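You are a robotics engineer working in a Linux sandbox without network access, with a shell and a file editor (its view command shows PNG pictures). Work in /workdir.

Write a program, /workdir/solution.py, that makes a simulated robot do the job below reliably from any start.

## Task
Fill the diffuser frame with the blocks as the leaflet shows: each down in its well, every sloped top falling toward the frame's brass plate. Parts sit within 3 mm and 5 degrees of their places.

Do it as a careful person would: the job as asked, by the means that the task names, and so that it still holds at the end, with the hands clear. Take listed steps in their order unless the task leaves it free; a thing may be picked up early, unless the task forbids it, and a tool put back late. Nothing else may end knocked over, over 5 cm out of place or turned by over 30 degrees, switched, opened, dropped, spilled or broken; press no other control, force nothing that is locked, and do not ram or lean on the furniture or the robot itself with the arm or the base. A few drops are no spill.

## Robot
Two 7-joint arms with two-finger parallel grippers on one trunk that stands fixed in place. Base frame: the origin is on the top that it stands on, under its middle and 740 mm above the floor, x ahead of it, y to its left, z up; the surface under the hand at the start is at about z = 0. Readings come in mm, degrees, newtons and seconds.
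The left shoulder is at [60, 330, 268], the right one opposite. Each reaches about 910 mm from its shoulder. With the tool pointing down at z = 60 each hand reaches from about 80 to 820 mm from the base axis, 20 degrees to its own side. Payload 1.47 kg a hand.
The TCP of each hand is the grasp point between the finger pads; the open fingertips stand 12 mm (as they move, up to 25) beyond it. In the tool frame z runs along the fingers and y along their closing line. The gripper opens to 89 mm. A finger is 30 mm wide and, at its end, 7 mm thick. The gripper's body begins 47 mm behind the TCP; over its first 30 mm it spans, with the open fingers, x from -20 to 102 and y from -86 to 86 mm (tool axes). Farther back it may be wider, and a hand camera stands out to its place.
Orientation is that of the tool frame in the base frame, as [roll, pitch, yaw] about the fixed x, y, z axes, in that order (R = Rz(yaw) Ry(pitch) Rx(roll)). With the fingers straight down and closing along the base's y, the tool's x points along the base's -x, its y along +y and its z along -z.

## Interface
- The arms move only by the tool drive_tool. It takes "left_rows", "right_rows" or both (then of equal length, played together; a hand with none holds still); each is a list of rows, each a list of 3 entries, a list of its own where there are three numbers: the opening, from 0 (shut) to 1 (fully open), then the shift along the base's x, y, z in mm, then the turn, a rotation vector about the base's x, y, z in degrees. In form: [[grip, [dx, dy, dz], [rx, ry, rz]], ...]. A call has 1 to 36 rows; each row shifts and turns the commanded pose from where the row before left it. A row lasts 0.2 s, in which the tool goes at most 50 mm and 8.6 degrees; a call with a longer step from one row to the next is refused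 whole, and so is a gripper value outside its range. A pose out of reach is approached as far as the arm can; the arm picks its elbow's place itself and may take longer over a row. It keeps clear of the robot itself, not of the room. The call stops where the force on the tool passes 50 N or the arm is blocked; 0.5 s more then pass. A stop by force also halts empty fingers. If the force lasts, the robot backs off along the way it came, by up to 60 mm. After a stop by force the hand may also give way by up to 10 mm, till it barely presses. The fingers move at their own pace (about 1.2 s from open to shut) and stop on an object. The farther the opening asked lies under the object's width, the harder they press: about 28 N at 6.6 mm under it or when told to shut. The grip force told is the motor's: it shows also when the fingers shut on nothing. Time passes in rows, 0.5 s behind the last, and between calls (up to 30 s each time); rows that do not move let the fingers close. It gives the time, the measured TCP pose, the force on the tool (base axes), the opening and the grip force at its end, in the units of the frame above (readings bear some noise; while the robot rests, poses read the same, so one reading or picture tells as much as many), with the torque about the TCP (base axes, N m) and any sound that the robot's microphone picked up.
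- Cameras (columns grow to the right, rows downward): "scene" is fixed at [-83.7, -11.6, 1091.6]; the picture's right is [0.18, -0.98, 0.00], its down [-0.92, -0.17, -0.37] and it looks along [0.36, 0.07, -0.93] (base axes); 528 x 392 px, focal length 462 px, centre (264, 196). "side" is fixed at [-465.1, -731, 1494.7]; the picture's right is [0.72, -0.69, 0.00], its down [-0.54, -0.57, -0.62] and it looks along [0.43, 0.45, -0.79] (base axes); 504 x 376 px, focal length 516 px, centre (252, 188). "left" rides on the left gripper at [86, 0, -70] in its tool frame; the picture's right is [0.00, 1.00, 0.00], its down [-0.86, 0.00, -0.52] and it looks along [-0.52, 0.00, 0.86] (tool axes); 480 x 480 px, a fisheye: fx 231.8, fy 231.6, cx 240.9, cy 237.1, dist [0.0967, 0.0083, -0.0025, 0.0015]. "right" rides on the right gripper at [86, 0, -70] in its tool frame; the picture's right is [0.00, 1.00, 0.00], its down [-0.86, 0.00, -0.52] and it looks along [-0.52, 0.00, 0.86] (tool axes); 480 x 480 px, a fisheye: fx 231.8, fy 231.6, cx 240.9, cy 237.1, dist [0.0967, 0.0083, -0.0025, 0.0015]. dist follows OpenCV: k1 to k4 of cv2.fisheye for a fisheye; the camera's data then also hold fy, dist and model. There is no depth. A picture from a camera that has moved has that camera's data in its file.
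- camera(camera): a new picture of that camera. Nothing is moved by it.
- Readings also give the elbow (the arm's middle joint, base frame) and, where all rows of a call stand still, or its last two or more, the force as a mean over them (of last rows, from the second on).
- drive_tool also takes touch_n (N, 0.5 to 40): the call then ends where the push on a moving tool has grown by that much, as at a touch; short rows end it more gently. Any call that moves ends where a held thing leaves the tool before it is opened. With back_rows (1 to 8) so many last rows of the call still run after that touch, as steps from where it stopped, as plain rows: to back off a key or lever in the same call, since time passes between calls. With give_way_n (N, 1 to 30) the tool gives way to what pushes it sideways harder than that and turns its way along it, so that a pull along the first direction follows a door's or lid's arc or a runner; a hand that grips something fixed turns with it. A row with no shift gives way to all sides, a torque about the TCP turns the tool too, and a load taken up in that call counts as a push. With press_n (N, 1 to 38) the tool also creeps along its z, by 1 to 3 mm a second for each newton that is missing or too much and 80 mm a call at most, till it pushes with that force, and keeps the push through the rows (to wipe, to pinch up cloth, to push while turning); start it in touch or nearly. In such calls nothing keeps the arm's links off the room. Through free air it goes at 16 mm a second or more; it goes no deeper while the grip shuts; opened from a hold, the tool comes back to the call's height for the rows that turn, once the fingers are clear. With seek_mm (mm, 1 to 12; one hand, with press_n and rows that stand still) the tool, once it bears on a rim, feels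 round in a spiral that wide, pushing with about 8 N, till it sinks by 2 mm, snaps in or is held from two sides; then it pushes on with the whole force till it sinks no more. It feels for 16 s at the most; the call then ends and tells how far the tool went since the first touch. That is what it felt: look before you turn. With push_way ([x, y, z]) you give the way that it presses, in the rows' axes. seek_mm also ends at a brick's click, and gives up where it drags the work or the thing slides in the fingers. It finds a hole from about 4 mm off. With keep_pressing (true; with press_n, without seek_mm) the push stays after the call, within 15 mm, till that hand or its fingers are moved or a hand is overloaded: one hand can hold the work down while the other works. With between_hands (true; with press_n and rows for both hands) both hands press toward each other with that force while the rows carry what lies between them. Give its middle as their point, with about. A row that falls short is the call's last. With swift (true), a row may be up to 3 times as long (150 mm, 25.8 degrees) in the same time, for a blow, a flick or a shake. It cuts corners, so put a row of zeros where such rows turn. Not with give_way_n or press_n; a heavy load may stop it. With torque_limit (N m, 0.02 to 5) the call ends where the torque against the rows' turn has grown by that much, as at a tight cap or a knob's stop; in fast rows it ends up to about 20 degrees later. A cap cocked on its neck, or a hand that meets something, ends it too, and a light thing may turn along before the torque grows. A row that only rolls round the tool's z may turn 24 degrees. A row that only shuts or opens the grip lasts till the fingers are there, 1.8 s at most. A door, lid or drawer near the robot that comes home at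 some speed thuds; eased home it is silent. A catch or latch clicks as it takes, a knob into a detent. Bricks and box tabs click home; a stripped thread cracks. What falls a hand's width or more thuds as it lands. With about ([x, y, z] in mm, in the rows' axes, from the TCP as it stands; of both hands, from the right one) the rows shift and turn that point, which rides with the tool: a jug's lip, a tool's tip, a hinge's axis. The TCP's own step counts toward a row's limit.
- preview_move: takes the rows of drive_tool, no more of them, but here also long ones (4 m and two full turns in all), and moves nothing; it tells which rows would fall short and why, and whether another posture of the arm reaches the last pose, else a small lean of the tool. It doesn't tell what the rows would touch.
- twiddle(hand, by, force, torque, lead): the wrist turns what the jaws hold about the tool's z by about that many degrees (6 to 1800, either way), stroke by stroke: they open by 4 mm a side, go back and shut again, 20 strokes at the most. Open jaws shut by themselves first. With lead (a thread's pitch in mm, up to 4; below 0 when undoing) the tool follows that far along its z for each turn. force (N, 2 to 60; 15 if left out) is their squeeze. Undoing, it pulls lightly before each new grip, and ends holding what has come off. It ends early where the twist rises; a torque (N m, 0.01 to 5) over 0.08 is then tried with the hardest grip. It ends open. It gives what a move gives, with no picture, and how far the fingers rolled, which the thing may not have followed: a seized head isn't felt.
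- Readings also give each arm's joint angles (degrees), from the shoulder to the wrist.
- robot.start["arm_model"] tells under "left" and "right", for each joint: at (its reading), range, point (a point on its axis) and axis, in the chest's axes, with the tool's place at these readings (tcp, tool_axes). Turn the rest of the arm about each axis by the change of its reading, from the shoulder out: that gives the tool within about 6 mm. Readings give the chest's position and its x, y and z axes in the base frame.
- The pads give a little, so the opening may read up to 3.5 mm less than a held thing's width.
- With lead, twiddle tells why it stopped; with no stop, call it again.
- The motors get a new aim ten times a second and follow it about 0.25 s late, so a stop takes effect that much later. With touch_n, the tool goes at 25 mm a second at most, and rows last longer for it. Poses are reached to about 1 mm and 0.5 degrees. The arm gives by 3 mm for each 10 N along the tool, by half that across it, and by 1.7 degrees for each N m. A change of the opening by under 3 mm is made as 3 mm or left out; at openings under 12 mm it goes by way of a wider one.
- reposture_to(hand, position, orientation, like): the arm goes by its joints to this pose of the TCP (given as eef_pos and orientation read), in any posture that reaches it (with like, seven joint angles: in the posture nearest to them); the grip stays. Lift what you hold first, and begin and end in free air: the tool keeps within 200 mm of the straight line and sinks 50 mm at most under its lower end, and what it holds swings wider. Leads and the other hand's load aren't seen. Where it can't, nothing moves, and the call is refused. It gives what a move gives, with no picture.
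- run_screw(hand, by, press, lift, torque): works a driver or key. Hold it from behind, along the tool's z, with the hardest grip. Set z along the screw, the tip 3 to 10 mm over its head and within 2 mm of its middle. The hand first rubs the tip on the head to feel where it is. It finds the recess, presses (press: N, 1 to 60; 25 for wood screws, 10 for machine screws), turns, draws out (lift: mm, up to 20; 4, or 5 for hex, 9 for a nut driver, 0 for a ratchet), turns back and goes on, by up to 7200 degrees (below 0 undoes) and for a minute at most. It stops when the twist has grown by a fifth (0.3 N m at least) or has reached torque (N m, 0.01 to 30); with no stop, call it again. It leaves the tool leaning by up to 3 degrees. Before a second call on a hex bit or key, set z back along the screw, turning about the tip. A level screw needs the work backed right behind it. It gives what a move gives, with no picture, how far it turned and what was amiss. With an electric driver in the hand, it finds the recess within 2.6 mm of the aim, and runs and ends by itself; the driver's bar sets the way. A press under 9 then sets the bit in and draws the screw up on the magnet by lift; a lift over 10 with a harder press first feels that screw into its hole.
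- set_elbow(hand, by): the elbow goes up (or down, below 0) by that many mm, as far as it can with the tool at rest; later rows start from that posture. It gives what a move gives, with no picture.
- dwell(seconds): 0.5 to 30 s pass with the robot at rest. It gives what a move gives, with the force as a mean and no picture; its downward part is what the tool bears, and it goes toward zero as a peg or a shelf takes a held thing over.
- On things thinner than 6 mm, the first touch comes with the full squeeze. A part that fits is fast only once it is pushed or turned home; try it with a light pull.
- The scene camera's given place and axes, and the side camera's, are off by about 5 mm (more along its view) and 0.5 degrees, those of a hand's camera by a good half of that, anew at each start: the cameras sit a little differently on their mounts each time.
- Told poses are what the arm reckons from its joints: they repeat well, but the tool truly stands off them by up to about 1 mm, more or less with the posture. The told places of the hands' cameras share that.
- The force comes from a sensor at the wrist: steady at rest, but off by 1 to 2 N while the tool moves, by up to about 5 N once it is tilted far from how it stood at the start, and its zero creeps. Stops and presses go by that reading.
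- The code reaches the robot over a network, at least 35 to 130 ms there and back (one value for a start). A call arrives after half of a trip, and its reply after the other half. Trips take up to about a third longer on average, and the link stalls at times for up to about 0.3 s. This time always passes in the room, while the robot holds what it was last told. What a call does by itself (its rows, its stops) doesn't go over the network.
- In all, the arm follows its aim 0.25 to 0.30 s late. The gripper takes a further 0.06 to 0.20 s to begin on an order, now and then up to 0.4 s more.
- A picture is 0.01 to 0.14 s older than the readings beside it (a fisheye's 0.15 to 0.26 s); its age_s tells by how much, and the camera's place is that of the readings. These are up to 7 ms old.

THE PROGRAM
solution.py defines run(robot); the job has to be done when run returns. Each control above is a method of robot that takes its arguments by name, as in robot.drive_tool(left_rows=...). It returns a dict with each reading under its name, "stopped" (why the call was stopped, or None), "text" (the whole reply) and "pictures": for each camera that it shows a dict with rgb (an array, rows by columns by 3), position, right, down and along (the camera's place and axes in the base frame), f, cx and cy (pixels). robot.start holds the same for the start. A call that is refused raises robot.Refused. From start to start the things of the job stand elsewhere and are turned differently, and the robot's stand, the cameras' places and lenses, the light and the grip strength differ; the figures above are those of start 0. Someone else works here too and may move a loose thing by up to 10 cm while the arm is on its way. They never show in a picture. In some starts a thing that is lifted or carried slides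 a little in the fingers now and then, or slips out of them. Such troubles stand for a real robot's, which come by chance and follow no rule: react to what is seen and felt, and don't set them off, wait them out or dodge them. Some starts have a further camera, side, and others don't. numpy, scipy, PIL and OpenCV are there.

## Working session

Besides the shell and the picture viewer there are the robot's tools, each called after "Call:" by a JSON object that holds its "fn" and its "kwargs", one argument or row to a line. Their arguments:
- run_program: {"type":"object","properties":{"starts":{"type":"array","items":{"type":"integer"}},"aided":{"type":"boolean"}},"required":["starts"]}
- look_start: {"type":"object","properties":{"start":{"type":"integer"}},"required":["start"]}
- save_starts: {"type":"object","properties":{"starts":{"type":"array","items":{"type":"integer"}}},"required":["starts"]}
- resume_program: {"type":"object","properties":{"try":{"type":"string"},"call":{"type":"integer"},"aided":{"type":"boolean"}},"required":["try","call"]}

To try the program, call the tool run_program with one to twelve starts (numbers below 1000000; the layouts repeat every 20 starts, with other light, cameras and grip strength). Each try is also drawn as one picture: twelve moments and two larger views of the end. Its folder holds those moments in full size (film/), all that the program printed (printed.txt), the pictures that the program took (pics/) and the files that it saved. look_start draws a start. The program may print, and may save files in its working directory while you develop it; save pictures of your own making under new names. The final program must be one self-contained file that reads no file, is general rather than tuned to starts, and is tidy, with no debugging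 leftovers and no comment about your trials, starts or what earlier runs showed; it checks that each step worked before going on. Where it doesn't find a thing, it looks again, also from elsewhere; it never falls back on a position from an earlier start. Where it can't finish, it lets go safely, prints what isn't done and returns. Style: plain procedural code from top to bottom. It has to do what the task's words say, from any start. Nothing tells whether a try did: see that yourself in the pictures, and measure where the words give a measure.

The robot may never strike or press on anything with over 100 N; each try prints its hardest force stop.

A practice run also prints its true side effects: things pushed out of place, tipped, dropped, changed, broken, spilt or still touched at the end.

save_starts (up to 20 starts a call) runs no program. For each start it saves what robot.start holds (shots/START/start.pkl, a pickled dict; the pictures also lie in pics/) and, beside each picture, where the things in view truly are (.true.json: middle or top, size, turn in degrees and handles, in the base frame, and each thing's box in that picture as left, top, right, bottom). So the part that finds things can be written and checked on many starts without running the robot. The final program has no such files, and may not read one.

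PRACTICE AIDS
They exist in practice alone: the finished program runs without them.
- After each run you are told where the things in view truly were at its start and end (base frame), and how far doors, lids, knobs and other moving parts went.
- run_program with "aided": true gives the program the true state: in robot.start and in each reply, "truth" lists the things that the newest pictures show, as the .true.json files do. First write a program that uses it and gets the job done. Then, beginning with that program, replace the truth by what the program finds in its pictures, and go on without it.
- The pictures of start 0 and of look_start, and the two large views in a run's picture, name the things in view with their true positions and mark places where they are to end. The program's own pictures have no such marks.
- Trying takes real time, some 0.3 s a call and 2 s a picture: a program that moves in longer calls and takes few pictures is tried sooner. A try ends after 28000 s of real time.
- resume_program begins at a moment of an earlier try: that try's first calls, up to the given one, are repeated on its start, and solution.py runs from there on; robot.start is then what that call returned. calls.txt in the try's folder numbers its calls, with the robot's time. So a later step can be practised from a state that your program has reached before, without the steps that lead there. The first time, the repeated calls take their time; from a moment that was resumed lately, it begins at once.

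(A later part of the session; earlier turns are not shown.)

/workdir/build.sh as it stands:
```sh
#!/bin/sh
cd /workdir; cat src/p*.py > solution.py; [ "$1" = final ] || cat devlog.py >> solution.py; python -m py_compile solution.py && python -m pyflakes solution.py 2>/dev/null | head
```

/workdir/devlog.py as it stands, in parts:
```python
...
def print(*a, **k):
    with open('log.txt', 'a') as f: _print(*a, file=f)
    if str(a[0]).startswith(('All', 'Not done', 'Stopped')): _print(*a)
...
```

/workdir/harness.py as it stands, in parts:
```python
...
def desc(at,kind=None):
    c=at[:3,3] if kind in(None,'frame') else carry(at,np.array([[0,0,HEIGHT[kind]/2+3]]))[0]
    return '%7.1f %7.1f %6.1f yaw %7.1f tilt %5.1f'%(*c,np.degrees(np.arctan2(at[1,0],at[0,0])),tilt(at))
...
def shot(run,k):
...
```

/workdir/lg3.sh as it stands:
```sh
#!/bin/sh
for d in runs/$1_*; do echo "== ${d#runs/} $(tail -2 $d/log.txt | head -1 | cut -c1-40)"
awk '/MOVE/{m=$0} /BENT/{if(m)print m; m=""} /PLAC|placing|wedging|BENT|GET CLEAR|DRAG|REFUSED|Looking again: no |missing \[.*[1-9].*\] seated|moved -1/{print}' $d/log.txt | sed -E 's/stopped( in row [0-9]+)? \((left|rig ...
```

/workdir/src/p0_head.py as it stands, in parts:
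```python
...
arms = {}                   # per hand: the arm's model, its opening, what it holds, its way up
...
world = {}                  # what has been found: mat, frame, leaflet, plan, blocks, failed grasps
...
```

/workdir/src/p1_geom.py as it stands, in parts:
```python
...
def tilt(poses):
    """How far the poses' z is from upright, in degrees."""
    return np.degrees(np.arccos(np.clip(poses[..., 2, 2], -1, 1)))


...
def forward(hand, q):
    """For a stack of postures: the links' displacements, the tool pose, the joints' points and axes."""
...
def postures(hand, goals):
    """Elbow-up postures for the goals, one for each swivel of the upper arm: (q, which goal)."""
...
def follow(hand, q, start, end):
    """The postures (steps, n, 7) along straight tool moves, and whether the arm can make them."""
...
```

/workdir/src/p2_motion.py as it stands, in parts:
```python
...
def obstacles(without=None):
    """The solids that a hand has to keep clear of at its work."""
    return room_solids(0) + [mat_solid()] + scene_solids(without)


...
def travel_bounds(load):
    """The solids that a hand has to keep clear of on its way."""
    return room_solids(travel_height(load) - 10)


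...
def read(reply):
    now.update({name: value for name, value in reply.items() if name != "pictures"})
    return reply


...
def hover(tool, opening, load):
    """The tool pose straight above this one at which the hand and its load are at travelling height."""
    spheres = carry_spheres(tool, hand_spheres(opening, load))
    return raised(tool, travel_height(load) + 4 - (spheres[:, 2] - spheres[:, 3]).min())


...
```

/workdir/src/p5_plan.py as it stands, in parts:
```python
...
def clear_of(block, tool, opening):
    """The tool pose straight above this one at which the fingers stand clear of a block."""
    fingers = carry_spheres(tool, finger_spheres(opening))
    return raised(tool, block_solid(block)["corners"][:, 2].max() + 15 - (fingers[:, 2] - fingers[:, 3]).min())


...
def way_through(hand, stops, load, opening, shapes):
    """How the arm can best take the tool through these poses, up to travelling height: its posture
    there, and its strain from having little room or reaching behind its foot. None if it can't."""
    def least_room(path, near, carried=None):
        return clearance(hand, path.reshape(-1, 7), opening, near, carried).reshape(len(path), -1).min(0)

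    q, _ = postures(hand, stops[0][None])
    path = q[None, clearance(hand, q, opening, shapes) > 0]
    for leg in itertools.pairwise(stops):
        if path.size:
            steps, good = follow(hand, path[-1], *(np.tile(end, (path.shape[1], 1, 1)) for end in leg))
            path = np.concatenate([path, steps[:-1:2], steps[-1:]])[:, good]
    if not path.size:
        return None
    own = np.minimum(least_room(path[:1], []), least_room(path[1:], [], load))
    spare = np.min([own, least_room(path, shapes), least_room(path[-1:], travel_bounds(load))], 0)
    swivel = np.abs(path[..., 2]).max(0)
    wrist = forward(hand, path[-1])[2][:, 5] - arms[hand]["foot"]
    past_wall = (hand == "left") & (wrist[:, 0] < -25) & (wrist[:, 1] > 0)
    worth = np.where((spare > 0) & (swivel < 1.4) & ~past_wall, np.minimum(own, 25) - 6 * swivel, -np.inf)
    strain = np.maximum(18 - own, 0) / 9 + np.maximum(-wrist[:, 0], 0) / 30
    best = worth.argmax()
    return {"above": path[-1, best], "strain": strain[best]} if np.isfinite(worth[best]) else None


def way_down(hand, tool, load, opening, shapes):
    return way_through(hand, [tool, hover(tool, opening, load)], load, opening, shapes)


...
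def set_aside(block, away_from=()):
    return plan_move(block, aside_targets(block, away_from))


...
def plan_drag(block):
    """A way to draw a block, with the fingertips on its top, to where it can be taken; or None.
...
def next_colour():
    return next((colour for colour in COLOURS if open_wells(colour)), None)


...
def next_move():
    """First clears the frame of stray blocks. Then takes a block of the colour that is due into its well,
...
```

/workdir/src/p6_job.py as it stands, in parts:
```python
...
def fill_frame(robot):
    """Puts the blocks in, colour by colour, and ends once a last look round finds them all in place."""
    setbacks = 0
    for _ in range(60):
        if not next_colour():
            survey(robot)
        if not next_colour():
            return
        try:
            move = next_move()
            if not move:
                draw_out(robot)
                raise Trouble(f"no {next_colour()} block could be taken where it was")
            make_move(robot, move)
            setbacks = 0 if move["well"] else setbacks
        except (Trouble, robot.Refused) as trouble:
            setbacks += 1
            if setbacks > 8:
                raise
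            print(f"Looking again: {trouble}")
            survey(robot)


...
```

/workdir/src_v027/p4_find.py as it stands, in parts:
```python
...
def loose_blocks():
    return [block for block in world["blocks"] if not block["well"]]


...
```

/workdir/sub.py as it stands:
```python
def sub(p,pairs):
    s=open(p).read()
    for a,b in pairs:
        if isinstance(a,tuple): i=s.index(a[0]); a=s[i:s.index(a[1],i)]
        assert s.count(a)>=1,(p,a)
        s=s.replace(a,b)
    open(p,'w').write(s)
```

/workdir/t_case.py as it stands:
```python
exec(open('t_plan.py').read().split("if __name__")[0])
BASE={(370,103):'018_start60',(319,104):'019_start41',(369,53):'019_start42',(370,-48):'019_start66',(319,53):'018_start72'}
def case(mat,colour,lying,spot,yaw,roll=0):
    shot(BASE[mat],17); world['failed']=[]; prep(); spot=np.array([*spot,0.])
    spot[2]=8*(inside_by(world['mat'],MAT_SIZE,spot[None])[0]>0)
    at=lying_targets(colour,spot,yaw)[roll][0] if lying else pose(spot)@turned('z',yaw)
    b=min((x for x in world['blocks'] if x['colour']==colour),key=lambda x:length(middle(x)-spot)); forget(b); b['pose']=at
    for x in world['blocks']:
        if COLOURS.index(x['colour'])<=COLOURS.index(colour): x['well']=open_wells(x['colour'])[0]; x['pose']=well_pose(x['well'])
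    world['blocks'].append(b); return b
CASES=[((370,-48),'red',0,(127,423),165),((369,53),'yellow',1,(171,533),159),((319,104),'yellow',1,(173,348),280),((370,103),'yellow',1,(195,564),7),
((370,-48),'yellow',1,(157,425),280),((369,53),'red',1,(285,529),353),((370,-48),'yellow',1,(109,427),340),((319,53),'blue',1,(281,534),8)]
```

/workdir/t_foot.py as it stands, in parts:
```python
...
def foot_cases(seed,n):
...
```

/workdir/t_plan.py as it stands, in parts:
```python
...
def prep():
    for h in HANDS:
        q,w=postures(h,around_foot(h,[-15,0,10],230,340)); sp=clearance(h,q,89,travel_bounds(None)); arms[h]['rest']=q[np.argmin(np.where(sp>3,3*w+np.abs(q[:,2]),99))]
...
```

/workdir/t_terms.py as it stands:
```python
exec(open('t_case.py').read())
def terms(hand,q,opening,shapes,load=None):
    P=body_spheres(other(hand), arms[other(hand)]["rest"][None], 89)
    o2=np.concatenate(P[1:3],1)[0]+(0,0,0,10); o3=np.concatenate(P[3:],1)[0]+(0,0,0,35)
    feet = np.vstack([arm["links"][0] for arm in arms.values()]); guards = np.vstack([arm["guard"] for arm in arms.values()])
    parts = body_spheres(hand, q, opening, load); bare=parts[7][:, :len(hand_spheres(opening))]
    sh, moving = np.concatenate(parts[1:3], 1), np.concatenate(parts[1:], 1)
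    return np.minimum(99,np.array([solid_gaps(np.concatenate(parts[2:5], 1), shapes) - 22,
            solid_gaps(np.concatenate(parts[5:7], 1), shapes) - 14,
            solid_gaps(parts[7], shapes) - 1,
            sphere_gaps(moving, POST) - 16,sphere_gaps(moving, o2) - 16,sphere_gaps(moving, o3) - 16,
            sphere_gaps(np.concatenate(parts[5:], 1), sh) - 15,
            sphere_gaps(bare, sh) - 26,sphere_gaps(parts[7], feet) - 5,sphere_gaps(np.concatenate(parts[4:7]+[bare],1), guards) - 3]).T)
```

```bash
cd /workdir; cat > t_dbg.py <<'EOF'
exec(open('t_terms.py').read())
np.set_printoptions(precision=0,suppress=True,linewidth=170)
shot('018_start69',17); world['failed']=[]; prep()
print(world['mat'][:3,3])
for b in loose_blocks():
    if b['colour']=='yellow' or tilt(b['pose'])>5: print(b['colour'],desc(b['pose'],b['colour']))
old=__import__('os').environ.get('SRC')
if old:
    out=[]
    for n in range(40):
        if not next_colour(): break
        m=next_move(); b=m['block']
        out.append((copy.deepcopy(world),[i for i,x in enumerate(world['blocks']) if x is b][0],{k:v for k,v in m.items() if k!='block'}))
        if not m['well'] or m['cost']>-2.5: print(n,b['colour'],m['hand'],desc(b['pose'],b['colour']),'c %.1f'%m['cost'],np.degrees(m['above']),m['well'])
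        b.update(pose=m['target'],well=m['well'],hemmed=False)
    pickle.dump(out,open('/tmp/m.pkl','wb'))
else:
    for n,(w,i,m) in enumerate(pickle.load(open('/tmp/m.pkl','rb'))):
        world.clear(); world.update(w); b=world['blocks'][i]; h=m['hand']; load=m['load']; op=m['opening']
        tool=b['pose']@np.linalg.inv(load['grip']); shapes=obstacles(b)
        if way_through(h,[tool,clear_of(b,tool,op),hover(tool,op,load)],load,op,shapes): continue
        print(n,b['colour'],desc(b['pose'],b['colour']),np.degrees(m['above']))
        q,_=postures(h,tool[None]); top=hover(tool,op,load); path,good=follow(h,q,np.tile(tool,(len(q),1,1)),np.tile(top,(len(q),1,1))); print(good)
        for k in range(len(q)):
            print(np.degrees(path[-1,k]),forward(h,path[-1])[2][k,5]-arms[h]['foot']); print(terms(h,q[k:k+1],op,shapes)[0],terms(h,path[:,k],op,shapes).min(0),terms(h,path[:,k],op,[],load).min(0),terms(h,path[-1:,k],op,travel_bounds(load)))
EOF
export OMP_NUM_THREADS=1 OPENBLAS_NUM_THREADS=1; SRC=src_v027 python -u t_dbg.py; python -u t_dbg.py; tail -5 /tmp/b.txt
```

```text
[320. 103.   8.]
yellow   431.4   -69.4   43.5 yaw   -70.7 tilt   0.0
yellow   319.4   382.1   43.5 yaw    89.3 tilt   0.0
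yellow   168.6   514.9   43.5 yaw    92.8 tilt   0.0
blue    75.7  -205.2   20.0 yaw   -91.7 tilt  90.0
yellow   122.8    -0.5   20.0 yaw  -117.9 tilt  90.0
3 white left   224.5   297.2   31.0 yaw  -174.6 tilt   0.0 c -1.9 [ 52. -60. -13. 156. -21.  96. -38.] (np.float64(-1.0), np.float64(1.0))
4 white left   224.6   381.6   31.0 yaw   -91.5 tilt   0.0 c -2.3 [ 30. -67. -29. 155. -24.  98.  17.] (np.float64(0.0), np.float64(0.0))
8 yellow left   122.8    -0.5   20.0 yaw  -117.9 tilt  90.0 c -2.6 [ 79. -26.   0. 142.   0.  64.  51.] None
9 yellow left   111.9   102.0   20.0 yaw    90.0 tilt  90.0 c -2.8 [ 54. -35.  -1. 150.  23.  85.  47.] None
16 blue right    75.7  -205.2   20.0 yaw   -91.7 tilt  90.0 c 0.2 [143. -40.   2. 155. -20. 105. -28.] None
[320. 103.   8.]
yellow   431.4   -69.4   43.5 yaw   -70.7 tilt   0.0
yellow   319.4   382.1   43.5 yaw    89.3 tilt   0.0
yellow   168.6   514.9   43.5 yaw    92.8 tilt   0.0
blue    75.7  -205.2   20.0 yaw   -91.7 tilt  90.0
yellow   122.8    -0.5   20.0 yaw  -117.9 tilt  90.0
8 yellow   122.8    -0.5   20.0 yaw  -117.9 tilt  90.0 [ 79. -26.   0. 142.   0.  64.  51.]
[ True  True  True  True  True]
[ 79. -26.   0. 142.   0.  64.  51.] [  51. -257.  475.]
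[18. 26. 13.  2. 99. 99. 99. 99. 99. 99.] [18. 26. 29.  8. 99. 99. 99. 99. 99. 99.] [18. 26. 39. -8. 99. 99. 99. 99. 99. 99.] [[18. 26. 30. 84. 99. 99. 99. 99. 99. 99.]]
[101. -27. -20. 141. -10.  65.  60.] [  63. -256.  475.]
[18. 26. 13.  2. 99. 99. 99. 99. 99. 99.] [18. 26. 29.  8. 99. 99. 99. 99. 99. 99.] [18. 26. 39. -8. 99. 99. 99. 99. 99. 99.] [[18. 26. 30. 84. 99. 99. 99. 99. 99. 99.]]
[ 56. -27.  20. 141.  10.  65.  42.] [  40. -260.  475.]
[18. 26. 13.  2. 99. 99. 99. 99. 99. 99.] [18. 26. 29.  8. 99. 99. 99. 99. 99. 99.] [18. 26. 39. -8. 99. 99. 99. 99. 99. 99.] [[18. 26. 30. 84. 99. 99. 99. 99. 99. 99.]]
[123. -34. -38. 141. -22.  68.  70.] [  76. -257.  475.]
[18. 26. 13.  2. 99. 99. 99. 99. 99. 99.] [18. 26. 29.  8. 99. 99. 99. 99. 99. 99.] [18. 26. 39. -8. 99. 99. 99. 99. 99. 99.] [[18. 26. 30. 84. 99. 99. 99. 99. 99. 99.]]
[ 34. -34.  38. 141.  22.  68.  32.] [  27. -266.  475.]
[18. 26. 13.  2. 99. 99. 69. 99. 99. 99.] [18. 26. 29.  8. 99. 99. 67. 99. 99. 99.] [18. 26. 39. -8. 99. 99. 67. 99. 99. 99.] [[18. 26. 30. 84. 99. 99. 99. 99. 99. 99.]]
016_start54:17 moves 16 cost -3.4 max -0.8 132s bent blue [ 85. 471.  20.]
013_start15:17 moves 15 cost -3.8 max -1.9 46s
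018_start76:17 moves 17 cost -3.4 max -0.7 100s
013_start17:17 moves 18 cost -4.0 max -2.9 89s
012_start18:17 moves 15 cost -3.8 max -1.7 52s
```

```bash
cd /workdir && python - <<'EOF'
from sub import sub
sub('src/p5_plan.py',[
('''    own = np.minimum(least_room(path[:1], []), least_room(path[1:], [], load))
    spare = np.min([own, least_room(path, shapes), least_room(path[-1:], travel_bounds(load))], 0)
''','''    own = least_room(path, [])
    laden = least_room(path[1:], [], load) - np.minimum(least_room(path[:1], [], load) - 2, 0)
    spare = np.min([laden, least_room(path, shapes), least_room(path[-1:], travel_bounds(load))], 0)
''')])
EOF
cat > t_cmp2.py <<'EOF'
exec(open('t_terms.py').read())
np.set_printoptions(precision=0,suppress=True,linewidth=170)
old=__import__('os').environ.get('SRC')
for s in sys.argv[1:]:
  r,_,k=s.partition(':'); shot(r,int(k)); world['failed']=[]; prep()
  if old:
    out=[]
    for n in range(40):
        if not next_colour(): break
        m=next_move(); b=m['block']
        out.append((copy.deepcopy(world),[i for i,x in enumerate(world['blocks']) if x is b][0],{k:v for k,v in m.items() if k!='block'}))
        b.update(pose=m['target'],well=m['well'],hemmed=False)
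    pickle.dump(out,open(f'/tmp/m_{r}.pkl','wb'))
  else:
    for n,(w,i,m) in enumerate(pickle.load(open(f'/tmp/m_{r}.pkl','rb'))):
        world.clear(); world.update(w); b=world['blocks'][i]; h=m['hand']; load=m['load']; op=m['opening']
        tool=b['pose']@np.linalg.inv(load['grip']); shapes=obstacles(b)
        for what,tool,op,way in (('pick',tool,op,way_through(h,[tool,clear_of(b,tool,op),hover(tool,op,load)],load,op,shapes)),
            ('put',m['target']@np.linalg.inv(load['grip']),50,way_down(h,m['target']@np.linalg.inv(load['grip']),load,50,shapes))):
          if way and way['strain']<2: continue
          print(r,n,what,h,b['colour'],desc(b['pose'],b['colour']),np.degrees(m['above']),way and way['strain'])
          if way: continue
          q,_=postures(h,tool[None]); top=hover(tool,op,load); path,good=follow(h,q,np.tile(tool,(len(q),1,1)),np.tile(top,(len(q),1,1)))
          k=np.abs(path[-1]-m['above']).sum(1).argmin()
          print('  ',good[k],np.degrees(path[-1,k]),forward(h,path[-1])[2][k,5]-arms[h]['foot']); print('  ',terms(h,q[k:k+1],op,shapes)[0],terms(h,path[:,k],op,shapes).min(0),terms(h,path[:,k],op,[],load).min(0),terms(h,path[-1:,k],op,travel_bounds(load)))
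EOF
export OMP_NUM_THREADS=1 OPENBLAS_NUM_THREADS=1; A=$(cut -d' ' -f1-10 /tmp/lay.txt);  B=$(cut -d' ' -f11- /tmp/lay.txt); (SRC=src_v027 python -u t_cmp2.py $A &  SRC=src_v027 python -u t_cmp2.py $B; wait); python -u t_cmp2.py $A $B > /tmp/c.txt 2>&1
```

```text
Still running in the background as job /tmp/bash_jobs.1000/32e3695477b3 (pid 11622).
```

```bash
cd /workdir; ls /tmp/m_*; cat /tmp/c.txt; tail -3 /tmp/b.txt
```

```text
/tmp/m_012_start18.pkl
/tmp/m_013_start13.pkl
/tmp/m_013_start15.pkl
/tmp/m_013_start17.pkl
/tmp/m_016_start50.pkl
/tmp/m_016_start54.pkl
/tmp/m_017_start48.pkl
/tmp/m_018_start60.pkl
/tmp/m_018_start72.pkl
/tmp/m_018_start76.pkl
/tmp/m_019_start41.pkl
/tmp/m_019_start42.pkl
/tmp/m_019_start51.pkl
/tmp/m_019_start63.pkl
/tmp/m_019_start64.pkl
/tmp/m_019_start65.pkl
/tmp/m_019_start66.pkl
/tmp/m_019_start67.pkl
025_start28 ok err [(4, 0.5), (6, 0.3)] right 0.72 wrong 0.39 blocks 0.9 mount 0.5 True
018_start60 ok err [(10, 0.5), (13, 0.7)] right 0.76 wrong 0.38 blocks 0.0 mount 0.0 True
023_start8 ok err [(9, 0.7), (5, 0.5)] right 0.75 wrong 0.41 blocks 0.0 mount 0.1 True
019_start66 ok err [(14, 1.3), (12, 1.8)] right 0.56 wrong 0.08 blocks 0.1 mount 0.0 True
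024_start17 ok err [(8, 0.9), (11, 0.8)] right 0.68 wrong 0.31 blocks 0.0 mount 0.0 True
025_start28 ok err [(4, 1.3), (14, 1.3)] right 0.63 wrong 0.25 blocks 1.0 mount 0.4 True
016_start50 ok err [(12, 1.2), (10, 0.9)] right 0.70 wrong 0.38 blocks 0.0 mount 0.1 True
016_start54 ok err [(11, 1.1), (6, 1.2)] right 0.57 wrong 0.30 blocks 0.0 mount 0.1 True
019_start67 ok err [(7, 1.1), (19, 0.4)] right 0.66 wrong 0.11 blocks 0.0 mount 0.0 True
016_start50 ok err [(7, 1.1), (11, 0.9)] right 0.67 wrong 0.38 blocks 0.1 mount 0.0 True
022_start107 ok err [(10, 0.9), (11, 1.0)] right 0.56 wrong 0.24 blocks 0.0 mount 0.0 True
016_start50 ok err [(16, 0.4), (15, 0.8)] right 0.60 wrong 0.10 blocks 0.1 mount 0.1 True
018_start79 ok err [(7, 0.9), (10, 1.5)] right 0.70 wrong 0.37 blocks 0.2 mount 0.0 True
016_start45 ok err [(11, 1.3), (8, 0.7)] right 0.58 wrong 0.08 blocks 0.0 mount 0.1 True
017_start47 ok err [(12, 1.2), (7, 0.5)] right 0.72 wrong 0.39 blocks 0.2 mount 0.1 True
018_start71 ok err [(9, 0.5), (4, 0.4)] right 0.72 wrong 0.38 blocks 0.0 mount 0.0 True
018_start76 ok err [(4, 0.4), (2, 1.4)] right 0.77 wrong 0.44 blocks 0.0 mount 0.0 True
016_start50 ok err [(2, 1.1), (10, 0.8)] right 0.67 wrong 0.35 blocks 0.0 mount 0.0 True
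019_start67 ok err [(7, 0.5), (1, 0.5)] right 0.76 wrong 0.44 blocks 0.0 mount 0.0 True
022_start107 ok err [(6, 0.7), (6, 0.5)] right 0.70 wrong 0.39 blocks 0.0 mount 0.0 True
022_start535 ok err [(6, 0.8), (6, 0.5)] right 0.72 wrong 0.42 blocks 0.0 mount 0.0 True
018_start72 ok err [(7, 0.4), (11, 0.4)] right 0.66 wrong 0.36 blocks 0.1 mount 0.0 True
019_start64 ok err [(6, 0.2), (11, 0.7)] right 0.72 wrong 0.38 blocks 0.0 mount 0.0 True
016_start56 ok err [(6, 0.7), (10, 0.3)] right 0.63 wrong 0.35 blocks 0.2 mount 0.0 True
018_start62 ok err [(4, 0.6), (12, 1.6)] right 0.60 wrong 0.32 blocks 0.0 mount 0.0 True
016_start56 ok err [(8, 0.4), (2, 0.6)] right 0.72 wrong 0.39 blocks 0.2 mount 0.0 True
016_start52 ok err [(8, 0.7), (3, 0.6)] right 0.67 wrong 0.42 blocks 0.2 mount 0.0 True
018_start72 ok err [(8, 0.9), (10, 0.5)] right 0.64 wrong 0.08 blocks 0.1 mount 0.0 True
018_start61 ok err [(5, 0.9), (1, 0.8)] right 0.70 wrong 0.38 blocks 0.1 mount 0.0 True
019_start42 ok err [(7, 0.6), (15, 0.6)] right 0.55 wrong 0.10 blocks 0.0 mount 0.0 True
018_start79:17 moves 17 cost -3.6 max -0.3 196s
019_start42:17 moves 16 cost -3.7 max -1.2 372s
019_start65:17 moves 20 cost -3.7 max -0.7 297s
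```

```bash
cd /workdir; cat /tmp/c.txt
```

```text
019_start42 14 pick right blue   110.3  -153.1   20.0 yaw   -87.8 tilt  90.0 [114. -49.  18. 162. -24.  91. 126.] 4.282086889951429
019_start65 18 pick right blue    85.3  -154.2   20.0 yaw    68.0 tilt  90.0 [118. -55.   1. 161. -24.  92. -53.] 2.3354666693186923
018_start69 8 pick left yellow   122.8    -0.5   20.0 yaw  -117.9 tilt  90.0 [ 79. -26.   0. 142.   0.  64.  51.] None
   True [ 79. -26.   0. 142.   0.  64.  51.] [  51. -257.  475.]
   [18. 26. 13.  2. 99. 99. 99. 99. 99. 99.] [18. 26. 29.  8. 99. 99. 99. 99. 99. 99.] [18. 26. 39. -8. 99. 99. 99. 99. 99. 99.] [[18. 26. 30. 84. 99. 99. 99. 99. 99. 99.]]
018_start69 16 pick right blue    75.7  -205.2   20.0 yaw   -91.7 tilt  90.0 [143. -40.   2. 155. -20. 105. -28.] 6.725124953345201
018_start72 15 pick right blue    12.7  -226.7   60.5 yaw  -138.6 tilt   0.0 [121. -59.   0. 144.  -3. 110. -11.] 2.0106992917628914
013_start13 14 pick right blue    83.4  -171.8   20.0 yaw    67.2 tilt  90.0 [114. -50.   1. 158. -19.  95. -41.] 2.30711694018898
016_start54 13 pick right blue    29.1  -220.7   60.5 yaw    46.9 tilt   0.0 [118. -60.   1. 147.  -5. 108. -20.] 2.1634403547922365
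016_start54 14 pick left blue    82.4   471.9   20.0 yaw    65.5 tilt  90.0 [-119.  -47.   -1.  156.   16.   96.   34.] None
   True [-119.  -47.   -1.  156.   16.   96.   34.] [-88. 146. 471.]
   [18. 26.  9. 99. 99. 99. 52. 72. 48. 29.] [18. 26. 28. 99. 99. 99. 43. 32. 56. 32.] [18. 26. 39. 99. 99. 99. 15. 32. 51. 32.] [[18. 26. 24. 99. 99. 99. 43. 32. 76. 77.]]
013_start17 8 pick left yellow   163.3   515.8   20.0 yaw    55.8 tilt  90.0 [-111.  -56.   -3.  167.   39.   90. -121.] None
   True [-111.  -56.   -3.  167.   39.   90. -120.] [-57. 122. 424.]
   [18. 26.  7. 99. 99. 99.  8. 74. 63. 39.] [18. 26. 26. 99. 99. 99.  4. 11. 63. 43.] [18. 26. 39. 99. 99. 99.  4. 11. 63. 43.] [[18. 26. 22. 99. 99. 99. 22. 11. 99. 99.]]
```

```bash
cd /workdir && python - <<'EOF'
from sub import sub
import re
s=open('src/p5_plan.py').read()
a=s.index("    own = least_room(path, [])"); b=s.index("def way_down")
s=s[:a]+'''    own, swivel = least_room(path, []), np.abs(path[..., 2]).max(0)
    spare = np.min([least_room(path, shapes), least_room(path[1:], [], load) + 10,
                    least_room(path[-1:], travel_bounds(load)), least_room(path[-1:], [], load)], 0)
    worth = np.where((spare > 0) & (swivel < 1.4), np.minimum(own, 25) - 6 * swivel, -np.inf)
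    best = worth.argmax()
    return {"above": path[-1, best], "strain": max(18 - own[best], 0) / 9} if np.isfinite(worth[best]) else None


'''+s[b:]
s=s.replace("there, and its strain from having little room or reaching behind its foot. None if it can't.","there, and its strain from having little room to spare. None if it can't.")
open('src/p5_plan.py','w').write(s)
sub('src/p6_job.py',[("if setbacks > 8:","if setbacks > 12:")])
EOF
export OMP_NUM_THREADS=1 OPENBLAS_NUM_THREADS=1; python -u t_cmp2.py $(cat /tmp/lay.txt); sed -n 43,66p src/p5_plan.py
```

```text
def way_through(hand, stops, load, opening, shapes):
    """How the arm can best take the tool through these poses, up to travelling height: its posture
    there, and its strain from having little room to spare. None if it can't."""
    def least_room(path, near, carried=None):
        return clearance(hand, path.reshape(-1, 7), opening, near, carried).reshape(len(path), -1).min(0)

    q, _ = postures(hand, stops[0][None])
    path = q[None, clearance(hand, q, opening, shapes) > 0]
    for leg in itertools.pairwise(stops):
        if path.size:
            steps, good = follow(hand, path[-1], *(np.tile(end, (path.shape[1], 1, 1)) for end in leg))
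            path = np.concatenate([path, steps[:-1:2], steps[-1:]])[:, good]
    if not path.size:
        return None
    own, swivel = least_room(path, []), np.abs(path[..., 2]).max(0)
    spare = np.min([least_room(path, shapes), least_room(path[1:], [], load) + 10,
                    least_room(path[-1:], travel_bounds(load)), least_room(path[-1:], [], load)], 0)
    worth = np.where((spare > 0) & (swivel < 1.4), np.minimum(own, 25) - 6 * swivel, -np.inf)
    best = worth.argmax()
    return {"above": path[-1, best], "strain": max(18 - own[best], 0) / 9} if np.isfinite(worth[best]) else None


def way_down(hand, tool, load, opening, shapes):
```

```bash
cd /workdir && ./build.sh && cat devfoot.py >> solution.py && echo "_WEDGE = True" >> solution.py
```

```text
(no output)
```

Call:
{"fn": "run_program", "kwargs": {
  "starts": [2003,2012],
  "aided": true
}}

```text
start 2003: the program ran to its end; ended at 1106 s after 565 calls; force stops 0; side effects: none; picture: runs/031_start2003/film.png
truly, at the start (base frame, mm): diffuser block middle [274.0, -93.0, 31.0], turned -94.0 degrees; diffuser block middle [369.0, 382.0, 44.0], turned 89.0 degrees; diffuser block middle [369.0, -178.0, 56.0], turned 6.0 degrees; diffuser block middle [369.0, 297.0, 31.0], turned -175.0 degrees; diffuser block middle [172.0, -40.0, 20.0], turned -69.0 degrees; diffuser block middle [462.0, -72.0, 44.0], turned -172.0 degrees; diffuser block middle [238.0, -296.0, 69.0], turned -69.0 degrees; diffuser block middle [274.0, 382.0, 31.0], turned -93.0 degrees; diffuser block middle [464.0, 382.0, 69.0], turned -6.0 degrees; diffuser block middle [464.0, -178.0, 56.0], turned -177.0 degrees; diffuser block middle [369.0, 467.0, 56.0], turned -94.0 degrees; diffuser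 block middle [274.0, 297.0, 31.0], turned -174.0 degrees; diffuser block middle [136.0, -225.0, 20.0], turned 105.0 degrees; diffuser block middle [229.0, 479.0, 44.0], turned 84.0 degrees; diffuser block middle [369.0, -93.0, 31.0], turned -180.0 degrees; diffuser frame middle [378.0, 102.0, 22.0], turned -90.0 degrees
truly, at the end (base frame, mm): diffuser block middle [333.0, 57.0, 43.0], turned -90.0 degrees; diffuser block middle [379.0, 193.0, 56.0], turned -90.0 degrees; diffuser block middle [379.0, 12.0, 68.0], turned -90.0 degrees; diffuser block middle [333.0, 193.0, 43.0], turned -90.0 degrees; diffuser block middle [334.0, 11.0, 56.0], turned -90.0 degrees; diffuser block middle [424.0, 58.0, 56.0], turned -90.0 degrees; diffuser block middle [379.0, 57.0, 81.0], turned -90.0 degrees; diffuser block middle [378.0, 102.0, 43.0], turned -90.0 degrees; diffuser block middle [378.0, 148.0, 81.0], turned -90.0 degrees; diffuser block middle [334.0, 103.0, 68.0], turned -90.0 degrees; diffuser block middle [424.0, 193.0, 68.0], turned -90.0 degrees; diffuser block middle [423.0, 147.0, 43.0], turned -90.0 degrees; diffuser block middle [425.0, 103.0, 81.0], turned -90.0 degrees; diffuser block middle [334.0, 148.0, 56.0], turned -90.0 degrees; diffuser block middle [424.0, 12.0, 43.0], turned -90.0 degrees; diffuser frame middle [378.0, 102.0, 22.0], turned -90.0 degrees
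All blocks are in their wells.

start 2012: the program ran to its end; ended at 2130 s after 1020 calls; force stops 0; side effects: none; picture: runs/031_start2012/film.png
truly, at the start (base frame, mm): diffuser block middle [224.0, -143.0, 31.0], turned -94.0 degrees; diffuser block middle [192.0, 394.0, 44.0], turned 173.0 degrees; diffuser block middle [319.0, -228.0, 56.0], turned 6.0 degrees; diffuser block middle [319.0, 247.0, 31.0], turned -175.0 degrees; diffuser block middle [319.0, -313.0, 44.0], turned -90.0 degrees; diffuser block middle [420.0, -129.0, 44.0], turned -52.0 degrees; diffuser block middle [224.0, 332.0, 31.0], turned -93.0 degrees; diffuser block middle [414.0, 332.0, 69.0], turned -6.0 degrees; diffuser block middle [104.0, -91.0, 20.0], turned 59.0 degrees; diffuser block middle [319.0, 417.0, 56.0], turned -94.0 degrees; diffuser block middle [224.0, 247.0, 31.0], turned -174.0 degrees; diffuser block middle [87.0, -147.0, 20.0], turned 38.0 degrees; diffuser block middle [195.0, 462.0, 44.0], turned -54.0 degrees; diffuser block middle [319.0, -143.0, 31.0], turned -180.0 degrees; diffuser leaflet middle [582.0, 45.0, 133.0], turned -90.0 degrees; diffuser frame middle [328.0, 52.0, 22.0], turned -90.0 degrees
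truly, at the end (base frame, mm): diffuser block middle [283.0, 7.0, 43.0], turned -90.0 degrees; diffuser block middle [329.0, 143.0, 56.0], turned -90.0 degrees; diffuser block middle [328.0, -38.0, 68.0], turned -90.0 degrees; diffuser block middle [284.0, 143.0, 43.0], turned -90.0 degrees; diffuser block middle [284.0, -38.0, 56.0], turned -90.0 degrees; diffuser block middle [374.0, 8.0, 56.0], turned -90.0 degrees; diffuser block middle [329.0, 98.0, 81.0], turned -90.0 degrees; diffuser block middle [374.0, -38.0, 43.0], turned -90.0 degrees; diffuser block middle [374.0, 52.0, 81.0], turned -90.0 degrees; diffuser block middle [284.0, 53.0, 68.0], turned -90.0 degrees; diffuser block middle [374.0, 143.0, 68.0], turned -90.0 degrees; diffuser block middle [373.0, 98.0, 43.0], turned -90.0 degrees; diffuser block middle [328.0, 7.0, 81.0], turned -90.0 degrees; diffuser block middle [283.0, 98.0, 56.0], turned -90.0 degrees; diffuser block middle [328.0, 52.0, 43.0], turned -90.0 degrees
All blocks are in their wells.
```

```bash
cd /workdir && ./lg3.sh 031; grep -A4 -E "DRAG" runs/031_*/log.txt | cut -c1-170
```

```text
== 031_start2003 All blocks are in their wells.
[  58] PLACED
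== 031_start2012 All blocks are in their wells.
[  62] PLACING white right (135.7 -231.7 20.0) yaw -99.8 tilt 90.0
[ 117]    REFUSED reposture_to it found no way there; nothing moved {'position': [153.0, -235.0, 232.0], 'like': [20.0, -50.0, -1.0, 156.0, 13.0, 101.
[ 206] PLACED
[ 434] MOVE white right (130.0 -248.8 20.0) yaw -87.9 tilt 90.0 lean 45>45 across depth 18 open 60 cost 1.6 -> (288.8 292.2 8.0) yaw -45.0 tilt 0.0
[ 434]    BENT strain 3.4 [ -0.   0. -55.]
[ 488] the right hand does not reach down there')
[ 543] MOVE white left (130.0 -249.0 20.0) yaw -88.1 tilt 90.0 lean 45>45 across depth 13 open 60 cost 2.4 -> (33.8 127.2 0.0) yaw 90.0 tilt 0.0
[ 543]    BENT strain 2.8 [  0.  -0. -55.]
[ 593] the left hand does not reach down there')
[ 649] MOVE blue left (87.8 -145.4 20.0) yaw 34.6 tilt 90.0 lean 15>15 along depth 101 open 60 cost 0.7 -> (288.8 349.7 28.0) yaw 90.0 tilt 90.0
[ 649]    BENT strain 2.7 [ 11.   0. -41.]
[ 886] MOVE white right (130.1 -248.5 20.0) yaw -88.2 tilt 90.0 lean 30>60 across depth 19 open 60 cost 0.5 -> (513.8 -307.8 0.0) yaw 0.0 tilt 0.0
[ 886]    BENT strain 3.2 [  0.   0. -55.]
[ 934] the right hand does not reach down there')
[ 982] MOVE white left (130.5 -248.6 20.0) yaw -88.4 tilt 90.0 lean 30>60 across depth 19 open 60 cost 1.3 -> (513.8 -307.8 0.0) yaw -135.0 tilt 0.0
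[ 982]    BENT strain 3.2 [  0.   0. -55.]
[1029] the left hand does not reach down there')
[1080] DRAG left white (130.2 -248.4 20.0) yaw -89.1 tilt 90.0 shift [ 0. 45.] lean 60
Looking again: no white block could be taken where it was
runs/031_start2012/log.txt:[1080|1611] DRAG left white (130.2 -248.4 20.0) yaw -89.1 tilt 90.0 shift [ 0. 45.] lean 60
runs/031_start2012/log.txt-[1132|1626]    drive off [-0.2, -0.3, 7.4] F [1.0, -2.0, -0.4] w 14.5 stopped in row 6 (left hand): the force on the tool changed by as much as
runs/031_start2012/log.txt-Looking again: no white block could be taken where it was
runs/031_start2012/log.txt-[1190|1655] tour 12 views up to #134
runs/031_start2012/log.txt-[1190|1666] survey done #135 frame (329.1 52.5 8.0) yaw -90.0 tilt 0.0  | true [328.0, 52.0, 22.0] yaw -90.0 tilt 0 err [1.1, 0.5, 0.0] missing
```

```bash
cd /workdir && ./build.sh && cat devfoot.py >> solution.py && echo "_WEDGE = False" >> solution.py
```

```text
(no output)
```

Call:
{"fn": "run_program", "kwargs": {
  "starts": [2008,2002,2009,2014],
  "aided": true
}}

```text
start 2008: the program ran to its end; ended at 1258 s after 644 calls; force stops 0; side effects: none; picture: runs/032_start2008/film.png
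truly, at the start (base frame, mm): diffuser block middle [274.0, -243.0, 31.0], turned -94.0 degrees; diffuser block middle [369.0, 232.0, 44.0], turned 89.0 degrees; diffuser block middle [369.0, -328.0, 56.0], turned 6.0 degrees; diffuser block middle [369.0, 147.0, 31.0], turned -175.0 degrees; diffuser block middle [369.0, -413.0, 44.0], turned -90.0 degrees; diffuser block middle [441.0, -230.0, 44.0], turned -131.0 degrees; diffuser block middle [234.0, -388.0, 69.0], turned -95.0 degrees; diffuser block middle [274.0, 232.0, 31.0], turned -93.0 degrees; diffuser block middle [464.0, 232.0, 69.0], turned -6.0 degrees; diffuser block middle [464.0, -328.0, 56.0], turned -177.0 degrees; diffuser block middle [222.0, 317.0, 56.0], turned 120.0 degrees; diffuser block middle [274.0, 147.0, 31.0], turned -174.0 degrees; diffuser block middle [144.0, -452.0, 61.0], turned -112.0 degrees; diffuser block middle [267.0, 424.0, 20.0], turned 176.0 degrees; diffuser block middle [369.0, -243.0, 31.0], turned -180.0 degrees; diffuser leaflet middle [624.0, -48.0, 133.0], turned -90.0 degrees
truly, at the end (base frame, mm): diffuser block middle [333.0, -93.0, 43.0], turned -90.0 degrees; diffuser block middle [379.0, 42.0, 56.0], turned -90.0 degrees; diffuser block middle [379.0, -138.0, 68.0], turned -90.0 degrees; diffuser block middle [334.0, 42.0, 43.0], turned -90.0 degrees; diffuser block middle [334.0, -138.0, 56.0], turned -90.0 degrees; diffuser block middle [424.0, -93.0, 56.0], turned -90.0 degrees; diffuser block middle [379.0, -93.0, 81.0], turned -90.0 degrees; diffuser block middle [379.0, -48.0, 43.0], turned -90.0 degrees; diffuser block middle [379.0, -3.0, 81.0], turned -91.0 degrees; diffuser block middle [334.0, -48.0, 68.0], turned -90.0 degrees;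 diffuser block middle [424.0, 42.0, 68.0], turned -90.0 degrees; diffuser block middle [424.0, -3.0, 43.0], turned -90.0 degrees; diffuser block middle [424.0, -47.0, 81.0], turned -90.0 degrees; diffuser block middle [334.0, -2.0, 56.0], turned -90.0 degrees; diffuser block middle [424.0, -138.0, 43.0], turned -90.0 degrees
All blocks are in their wells.

start 2002: the program ran to its end; ended at 1602 s after 850 calls; force stops 0; side effects: none; picture: runs/032_start2002/film.png
truly, at the start (base frame, mm): diffuser block middle [274.0, -143.0, 31.0], turned -94.0 degrees; diffuser block middle [369.0, 332.0, 44.0], turned 89.0 degrees; diffuser block middle [369.0, -228.0, 56.0], turned 6.0 degrees; diffuser block middle [369.0, 247.0, 31.0], turned -175.0 degrees; diffuser block middle [369.0, -313.0, 44.0], turned -90.0 degrees; diffuser block middle [446.0, -124.0, 44.0], turned 146.0 degrees; diffuser block middle [110.0, -154.0, 20.0], turned -88.0 degrees; diffuser block middle [274.0, 332.0, 31.0], turned -93.0 degrees; diffuser block middle [464.0, 332.0, 69.0], turned -6.0 degrees; diffuser block middle [464.0, -228.0, 56.0], turned -177.0 degrees; diffuser block middle [369.0, 417.0, 56.0], turned -94.0 degrees; diffuser block middle [274.0, 247.0, 31.0], turned -174.0 degrees; diffuser block middle [253.0, -217.0, 69.0], turned 47.0 degrees; diffuser block middle [232.0, 423.0, 44.0], turned -109.0 degrees; diffuser block middle [369.0, -143.0, 31.0], turned -180.0 degrees; diffuser frame middle [378.0, 52.0, 22.0], turned -90.0 degrees
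truly, at the end (base frame, mm): diffuser block middle [334.0, 6.0, 43.0], turned -90.0 degrees; diffuser block middle [379.0, 142.0, 56.0], turned -90.0 degrees; diffuser block middle [379.0, -38.0, 68.0], turned -90.0 degrees; diffuser block middle [379.0, 52.0, 43.0], turned -90.0 degrees; diffuser block middle [334.0, -38.0, 56.0], turned -90.0 degrees; diffuser block middle [425.0, 7.0, 56.0], turned -90.0 degrees; diffuser block middle [425.0, 52.0, 81.0], turned -90.0 degrees; diffuser block middle [333.0, 142.0, 43.0], turned -90.0 degrees; diffuser block middle [379.0, 97.0, 81.0], turned -90.0 degrees; diffuser block middle [424.0, 143.0, 68.0], turned -90.0 degrees; diffuser block middle [334.0, 52.0, 68.0], turned -90.0 degrees; diffuser block middle [424.0, 97.0, 43.0], turned -90.0 degrees; diffuser block middle [379.0, 7.0, 81.0], turned -90.0 degrees; diffuser block middle [333.0, 97.0, 56.0], turned -90.0 degrees; diffuser block middle [425.0, -38.0, 43.0], turned -90.0 degrees
All blocks are in their wells.

start 2009: the simulator could not run this start; take another

start 2014: the program ran to its end; ended at 1203 s after 592 calls; force stops 0; side effects: none; picture: runs/032_start2014/film.png
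truly, at the start (base frame, mm): diffuser block middle [224.0, -93.0, 31.0], turned -94.0 degrees; diffuser block middle [319.0, 382.0, 44.0], turned 89.0 degrees; diffuser block middle [319.0, -178.0, 56.0], turned 6.0 degrees; diffuser block middle [319.0, 297.0, 31.0], turned -175.0 degrees; diffuser block middle [319.0, -263.0, 44.0], turned -90.0 degrees; diffuser block middle [414.0, -93.0, 44.0], turned 2.0 degrees; diffuser block middle [188.0, -168.0, 69.0], turned 88.0 degrees; diffuser block middle [224.0, 382.0, 31.0], turned -93.0 degrees; diffuser block middle [81.0, 472.0, 20.0], turned 66.0 degrees; diffuser block middle [414.0, -178.0, 56.0], turned -177.0 degrees; diffuser block middle [319.0, 467.0, 56.0], turned -94.0 degrees; diffuser block middle [224.0, 297.0, 31.0], turned -174.0 degrees; diffuser block middle [29.0, -221.0, 61.0], turned 49.0 degrees; diffuser block middle [224.0, 467.0, 44.0], turned -177.0 degrees; diffuser block middle [319.0, -93.0, 31.0], turned -180.0 degrees; diffuser leaflet middle [581.0, 107.0, 133.0], turned -90.0 degrees
truly, at the end (base frame, mm): diffuser block middle [284.0, 57.0, 43.0], turned -90.0 degrees; diffuser block middle [284.0, 148.0, 56.0], turned -90.0 degrees; diffuser block middle [329.0, 12.0, 68.0], turned -90.0 degrees; diffuser block middle [283.0, 193.0, 43.0], turned -90.0 degrees; diffuser block middle [284.0, 11.0, 56.0], turned -90.0 degrees; diffuser block middle [374.0, 58.0, 56.0], turned -90.0 degrees; diffuser block middle [329.0, 57.0, 81.0], turned -90.0 degrees; diffuser block middle [328.0, 102.0, 43.0], turned -90.0 degrees; diffuser block middle [328.0, 147.0, 81.0], turned -90.0 degrees; diffuser block middle [283.0, 103.0, 68.0], turned -90.0 degrees; diffuser block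 middle [374.0, 193.0, 68.0], turned -90.0 degrees; diffuser block middle [374.0, 148.0, 43.0], turned -90.0 degrees; diffuser block middle [374.0, 103.0, 81.0], turned -90.0 degrees; diffuser block middle [329.0, 193.0, 56.0], turned -90.0 degrees; diffuser block middle [375.0, 12.0, 43.0], turned -90.0 degrees; diffuser frame middle [328.0, 102.0, 22.0], turned -90.0 degrees
All blocks are in their wells.
```

```bash
cd /workdir && ./lg3.sh 032; ls runs/032_start2009; free -m
```

```text
== 032_start2002 All blocks are in their wells.
[  58] PLACING red left (125.4 418.6 20.0) yaw -35.9 tilt 90.0
[ 112]    placing failed no way found for the left arm
[ 112] no way found for the left arm')
[ 214] PLACED
[ 270] the left arm stopped on its way: held thing left the tool
[ 404] the left hand stopped on its way up: held thing left the tool
[ 548] the block slipped out of the left hand')
[ 919] the right hand stopped on its way up: held thing left the tool
== 032_start2008 All blocks are in their wells.
[  60] PLACING white left (102.9 425.6 20.0) yaw 58.0 tilt 90.0
[ 108]    placing failed the white block or one near it is not where it was
[ 108] the white block or one near it is not where it was')
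[ 157] PLACING yellow right (177.6 -322.2 35.4) yaw 67.7 tilt 0.0
[ 276] PLACED
== 032_start2009 [  58|2027] PLACED
[  58] PLACED
== 032_start2014 All blocks are in their wells.
[  59] PLACING yellow right (130.1 -243.9 35.4) yaw -12.9 tilt 0.0
[ 175] PLACED
[ 626] MOVE yellow left (131.8 -242.8 35.4) yaw -14.2 tilt 0.0 lean 60>60 along depth 32 open 50 cost 3.0 -> (18.1 132.3 0.0) yaw 0.0 tilt 0.0
[ 626]    BENT strain 3.1 [ 56.  -0. -32.]
log.txt
pics
printed.txt
solution.py
               total        used        free      shared  buff/cache   available
Mem:            3984         360        3436          13         442        3624
Swap:              0           0           0
```

```bash
cd /workdir && cat runs/032_start2009/log.txt | cut -c1-200; cat runs/032_start2009/printed.txt; ls runs/032_start2009/pics | wc -l; ls -la --time-style=full-iso runs/032_start2009 runs/032_start2014 | cut -c30-; grep -E "PLAC" runs/03[12]*/log.txt | cut -c1-90
```

```text
[  58|  36] tour 13 views up to #16
[  58| 134] survey done #17 frame (327.8 102.2 8.0) yaw -90.0 tilt 0.0  | true [328.0, 102.0, 22.0] yaw -90.0 tilt 0 err [-0.2, 0.2, -0.0] missing [0, 0, 0, 0] seated 0
        blue (73.9 -206.2 20.0) yaw -99.0 tilt 90.0  | true [74.0, -207.0, 20.0] yaw 6.0 tilt 90 err [-0.1, 0.8, -0.0]
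        yellow (121.2 -1.1 20.0) yaw -117.9 tilt 90.0  | true [122.0, -2.0, 20.0] yaw -118.0 tilt 90 err [-0.8, 0.9, -0.0]
[  58|2027] PLACED
[  58|2030] MOVE white left (317.5 296.3 30.9) yaw -174.5 tilt 0.0 lean 0>0 across depth 17 open 60 cost -3.4 -> (-2, -1)
34


4096 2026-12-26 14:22:14.950226931 +0000 .
4096 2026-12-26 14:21:37.294228622 +0000 ..
4096 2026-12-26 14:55:29.495259053 +0000 .link
 588 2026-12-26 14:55:29.486137358 +0000 log.txt
4096 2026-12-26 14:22:14.832901696 +0000 pics
   0 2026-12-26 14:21:37.519189788 +0000 printed.txt
2422 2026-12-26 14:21:37.154228628 +0000 solution.py



  4096 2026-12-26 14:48:37.558155858 +0000 .
  4096 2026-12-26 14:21:37.294228622 +0000 ..
 12647 1970-01-01 00:00:00.000000000 +0000 calls.txt
  4096 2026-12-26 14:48:36.922155886 +0000 film
572192 1970-01-01 00:00:00.000000000 +0000 film.png
 23732 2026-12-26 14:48:15.262156859 +0000 log.txt
 12288 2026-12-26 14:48:08.476910352 +0000 pics
    31 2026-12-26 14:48:14.241009215 +0000 printed.txt
255447 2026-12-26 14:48:15.262156859 +0000 shots.pkl
102422 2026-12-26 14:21:36.554228655 +0000 solution.py
runs/031_start2003/log.txt:[  58|1074] PLACED
runs/031_start2012/log.txt:[  62| 528] PLACING white right (135.7 -231.7 20.0) yaw -99.8 t
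runs/031_start2012/log.txt:[ 206| 590] PLACED
runs/032_start2002/log.txt:[  58| 242] PLACING red left (125.4 418.6 20.0) yaw -35.9 tilt 
runs/032_start2002/log.txt:[ 214| 840] PLACED
runs/032_start2008/log.txt:[  60| 421] PLACING white left (102.9 425.6 20.0) yaw 58.0 tilt
runs/032_start2008/log.txt:[ 157| 853] PLACING yellow right (177.6 -322.2 35.4) yaw 67.7 t
runs/032_start2008/log.txt:[ 276| 924] PLACED
runs/032_start2009/log.txt:[  58|2027] PLACED
runs/032_start2014/log.txt:[  59| 734] PLACING yellow right (130.1 -243.9 35.4) yaw -12.9 
runs/032_start2014/log.txt:[ 175| 810] PLACED
```

```bash
cd /workdir && cat > t_slow.py <<'EOF'
exec(open('t_foot.py').read().split("if __name__=='__main__':\n    bad")[0])
T={}
def timed(name):
    f=globals()[name]
    def g(*a,**k):
        t=time.time(); r=f(*a,**k); T.setdefault(name,[]).append(time.time()-t); return r
    globals()[name]=g
for n in 'plan_move into_well stand_up lay_handy set_aside make_room plan_drag way_in reachable hand_room all_grasps'.split(): timed(n)
want=set(map(int,sys.argv[2:]))
for i,(b,name) in enumerate(foot_cases(int(sys.argv[1]),max(want)+1)):
    if i not in want: continue
    T.clear(); t=time.time(); m=next_move(); t1=time.time()-t; d=None
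    if not m: d=not set_aside(b) and plan_drag(b)
    print(i,name,'move' if m else 'drag' if d else 'NONE','%.0f+%.0fs'%(t1,time.time()-t-t1),{k:'%dx%.0f'%(len(v),sum(v)) for k,v in T.items()},flush=True)
EOF
export OMP_NUM_THREADS=1 OPENBLAS_NUM_THREADS=1; (timeout 570 python -u t_slow.py 1 12 25 35 48 > /tmp/a.txt 2>&1 &) ; timeout 570 python -u t_slow.py 2 2 13 21 43 44; cat /tmp/a.txt
```

```text
2 (370, -48) left  red    ly1 az  27 r 167 gap 60 yaw 246 roll2 ( 209, 405) NONE 38+9s {'into_well': '1x0', 'all_grasps': '59x15', 'hand_room': '2086x13', 'reachable': '236x17', 'plan_move': '59x46', 'stand_up': '1x1', 'lay_handy': '1x12', 'set_aside': '39x34', 'make_room': '1x25', 'plan_drag': '1x8'}
13 (369, 53) left  yellow ly1 az  64 r  95 gap  9 yaw 348 roll1 ( 102, 415) drag 56+122s {'into_well': '1x0', 'all_grasps': '64x17', 'hand_room': '2365x39', 'reachable': '314x31', 'plan_move': '64x167', 'stand_up': '1x2', 'way_in': '304x43', 'lay_handy': '1x10', 'set_aside': '44x155', 'make_room': '1x44', 'plan_drag': '1x120'}
21 (369, 53) left  white  ly1 az -28 r  92 gap  9 yaw  54 roll0 ( 141, 286) drag 32+176s {'into_well': '1x0', 'all_grasps': '58x13', 'hand_room': '2065x25', 'reachable': '290x54', 'plan_move': '58x196', 'stand_up': '1x3', 'lay_handy': '1x14', 'set_aside': '38x180', 'make_room': '1x15', 'way_in': '323x62', 'plan_drag': '1x175'}
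12 (370, -48) left  blue   ly1 az  68 r 118 gap 32 yaw 351 roll1 ( 104, 440) NONE 94+30s {'into_well': '1x0', 'all_grasps': '59x16', 'hand_room': '2104x26', 'reachable': '272x24', 'way_in': '526x49', 'plan_move': '59x121', 'stand_up': '1x10', 'lay_handy': '1x7', 'set_aside': '39x105', 'make_room': '1x77', 'plan_drag': '1x27'}
25 (319, 53) left  yellow ly1 az  83 r 129 gap 26 yaw 109 roll3 (  77, 458) drag 69+75s {'into_well': '1x0', 'all_grasps': '85x26', 'hand_room': '3387x57', 'reachable': '342x50', 'plan_move': '85x142', 'stand_up': '1x3', 'lay_handy': '1x12', 'set_aside': '65x127', 'make_room': '1x53', 'way_in': '68x7', 'plan_drag': '1x73'}
35 (369, 53) left  white  ly1 az  86 r 159 gap 67 yaw  49 roll2 (  71, 489) drag 19+53s {'into_well': '1x0', 'all_grasps': '66x14', 'hand_room': '2437x26', 'reachable': '266x18', 'plan_move': '66x71', 'stand_up': '1x2', 'lay_handy': '1x7', 'set_aside': '46x63', 'make_room': '1x10', 'way_in': '65x10', 'plan_drag': '1x52'}
48 (370, -48) left  yellow ly0 az  87 r 123 gap 40 yaw 263 roll3 (  67, 453) move 2+0s {'all_grasps': '1x0', 'hand_room': '3x0', 'reachable': '4x0', 'way_in': '3x0', 'plan_move': '1x2', 'into_well': '1x2'}
```

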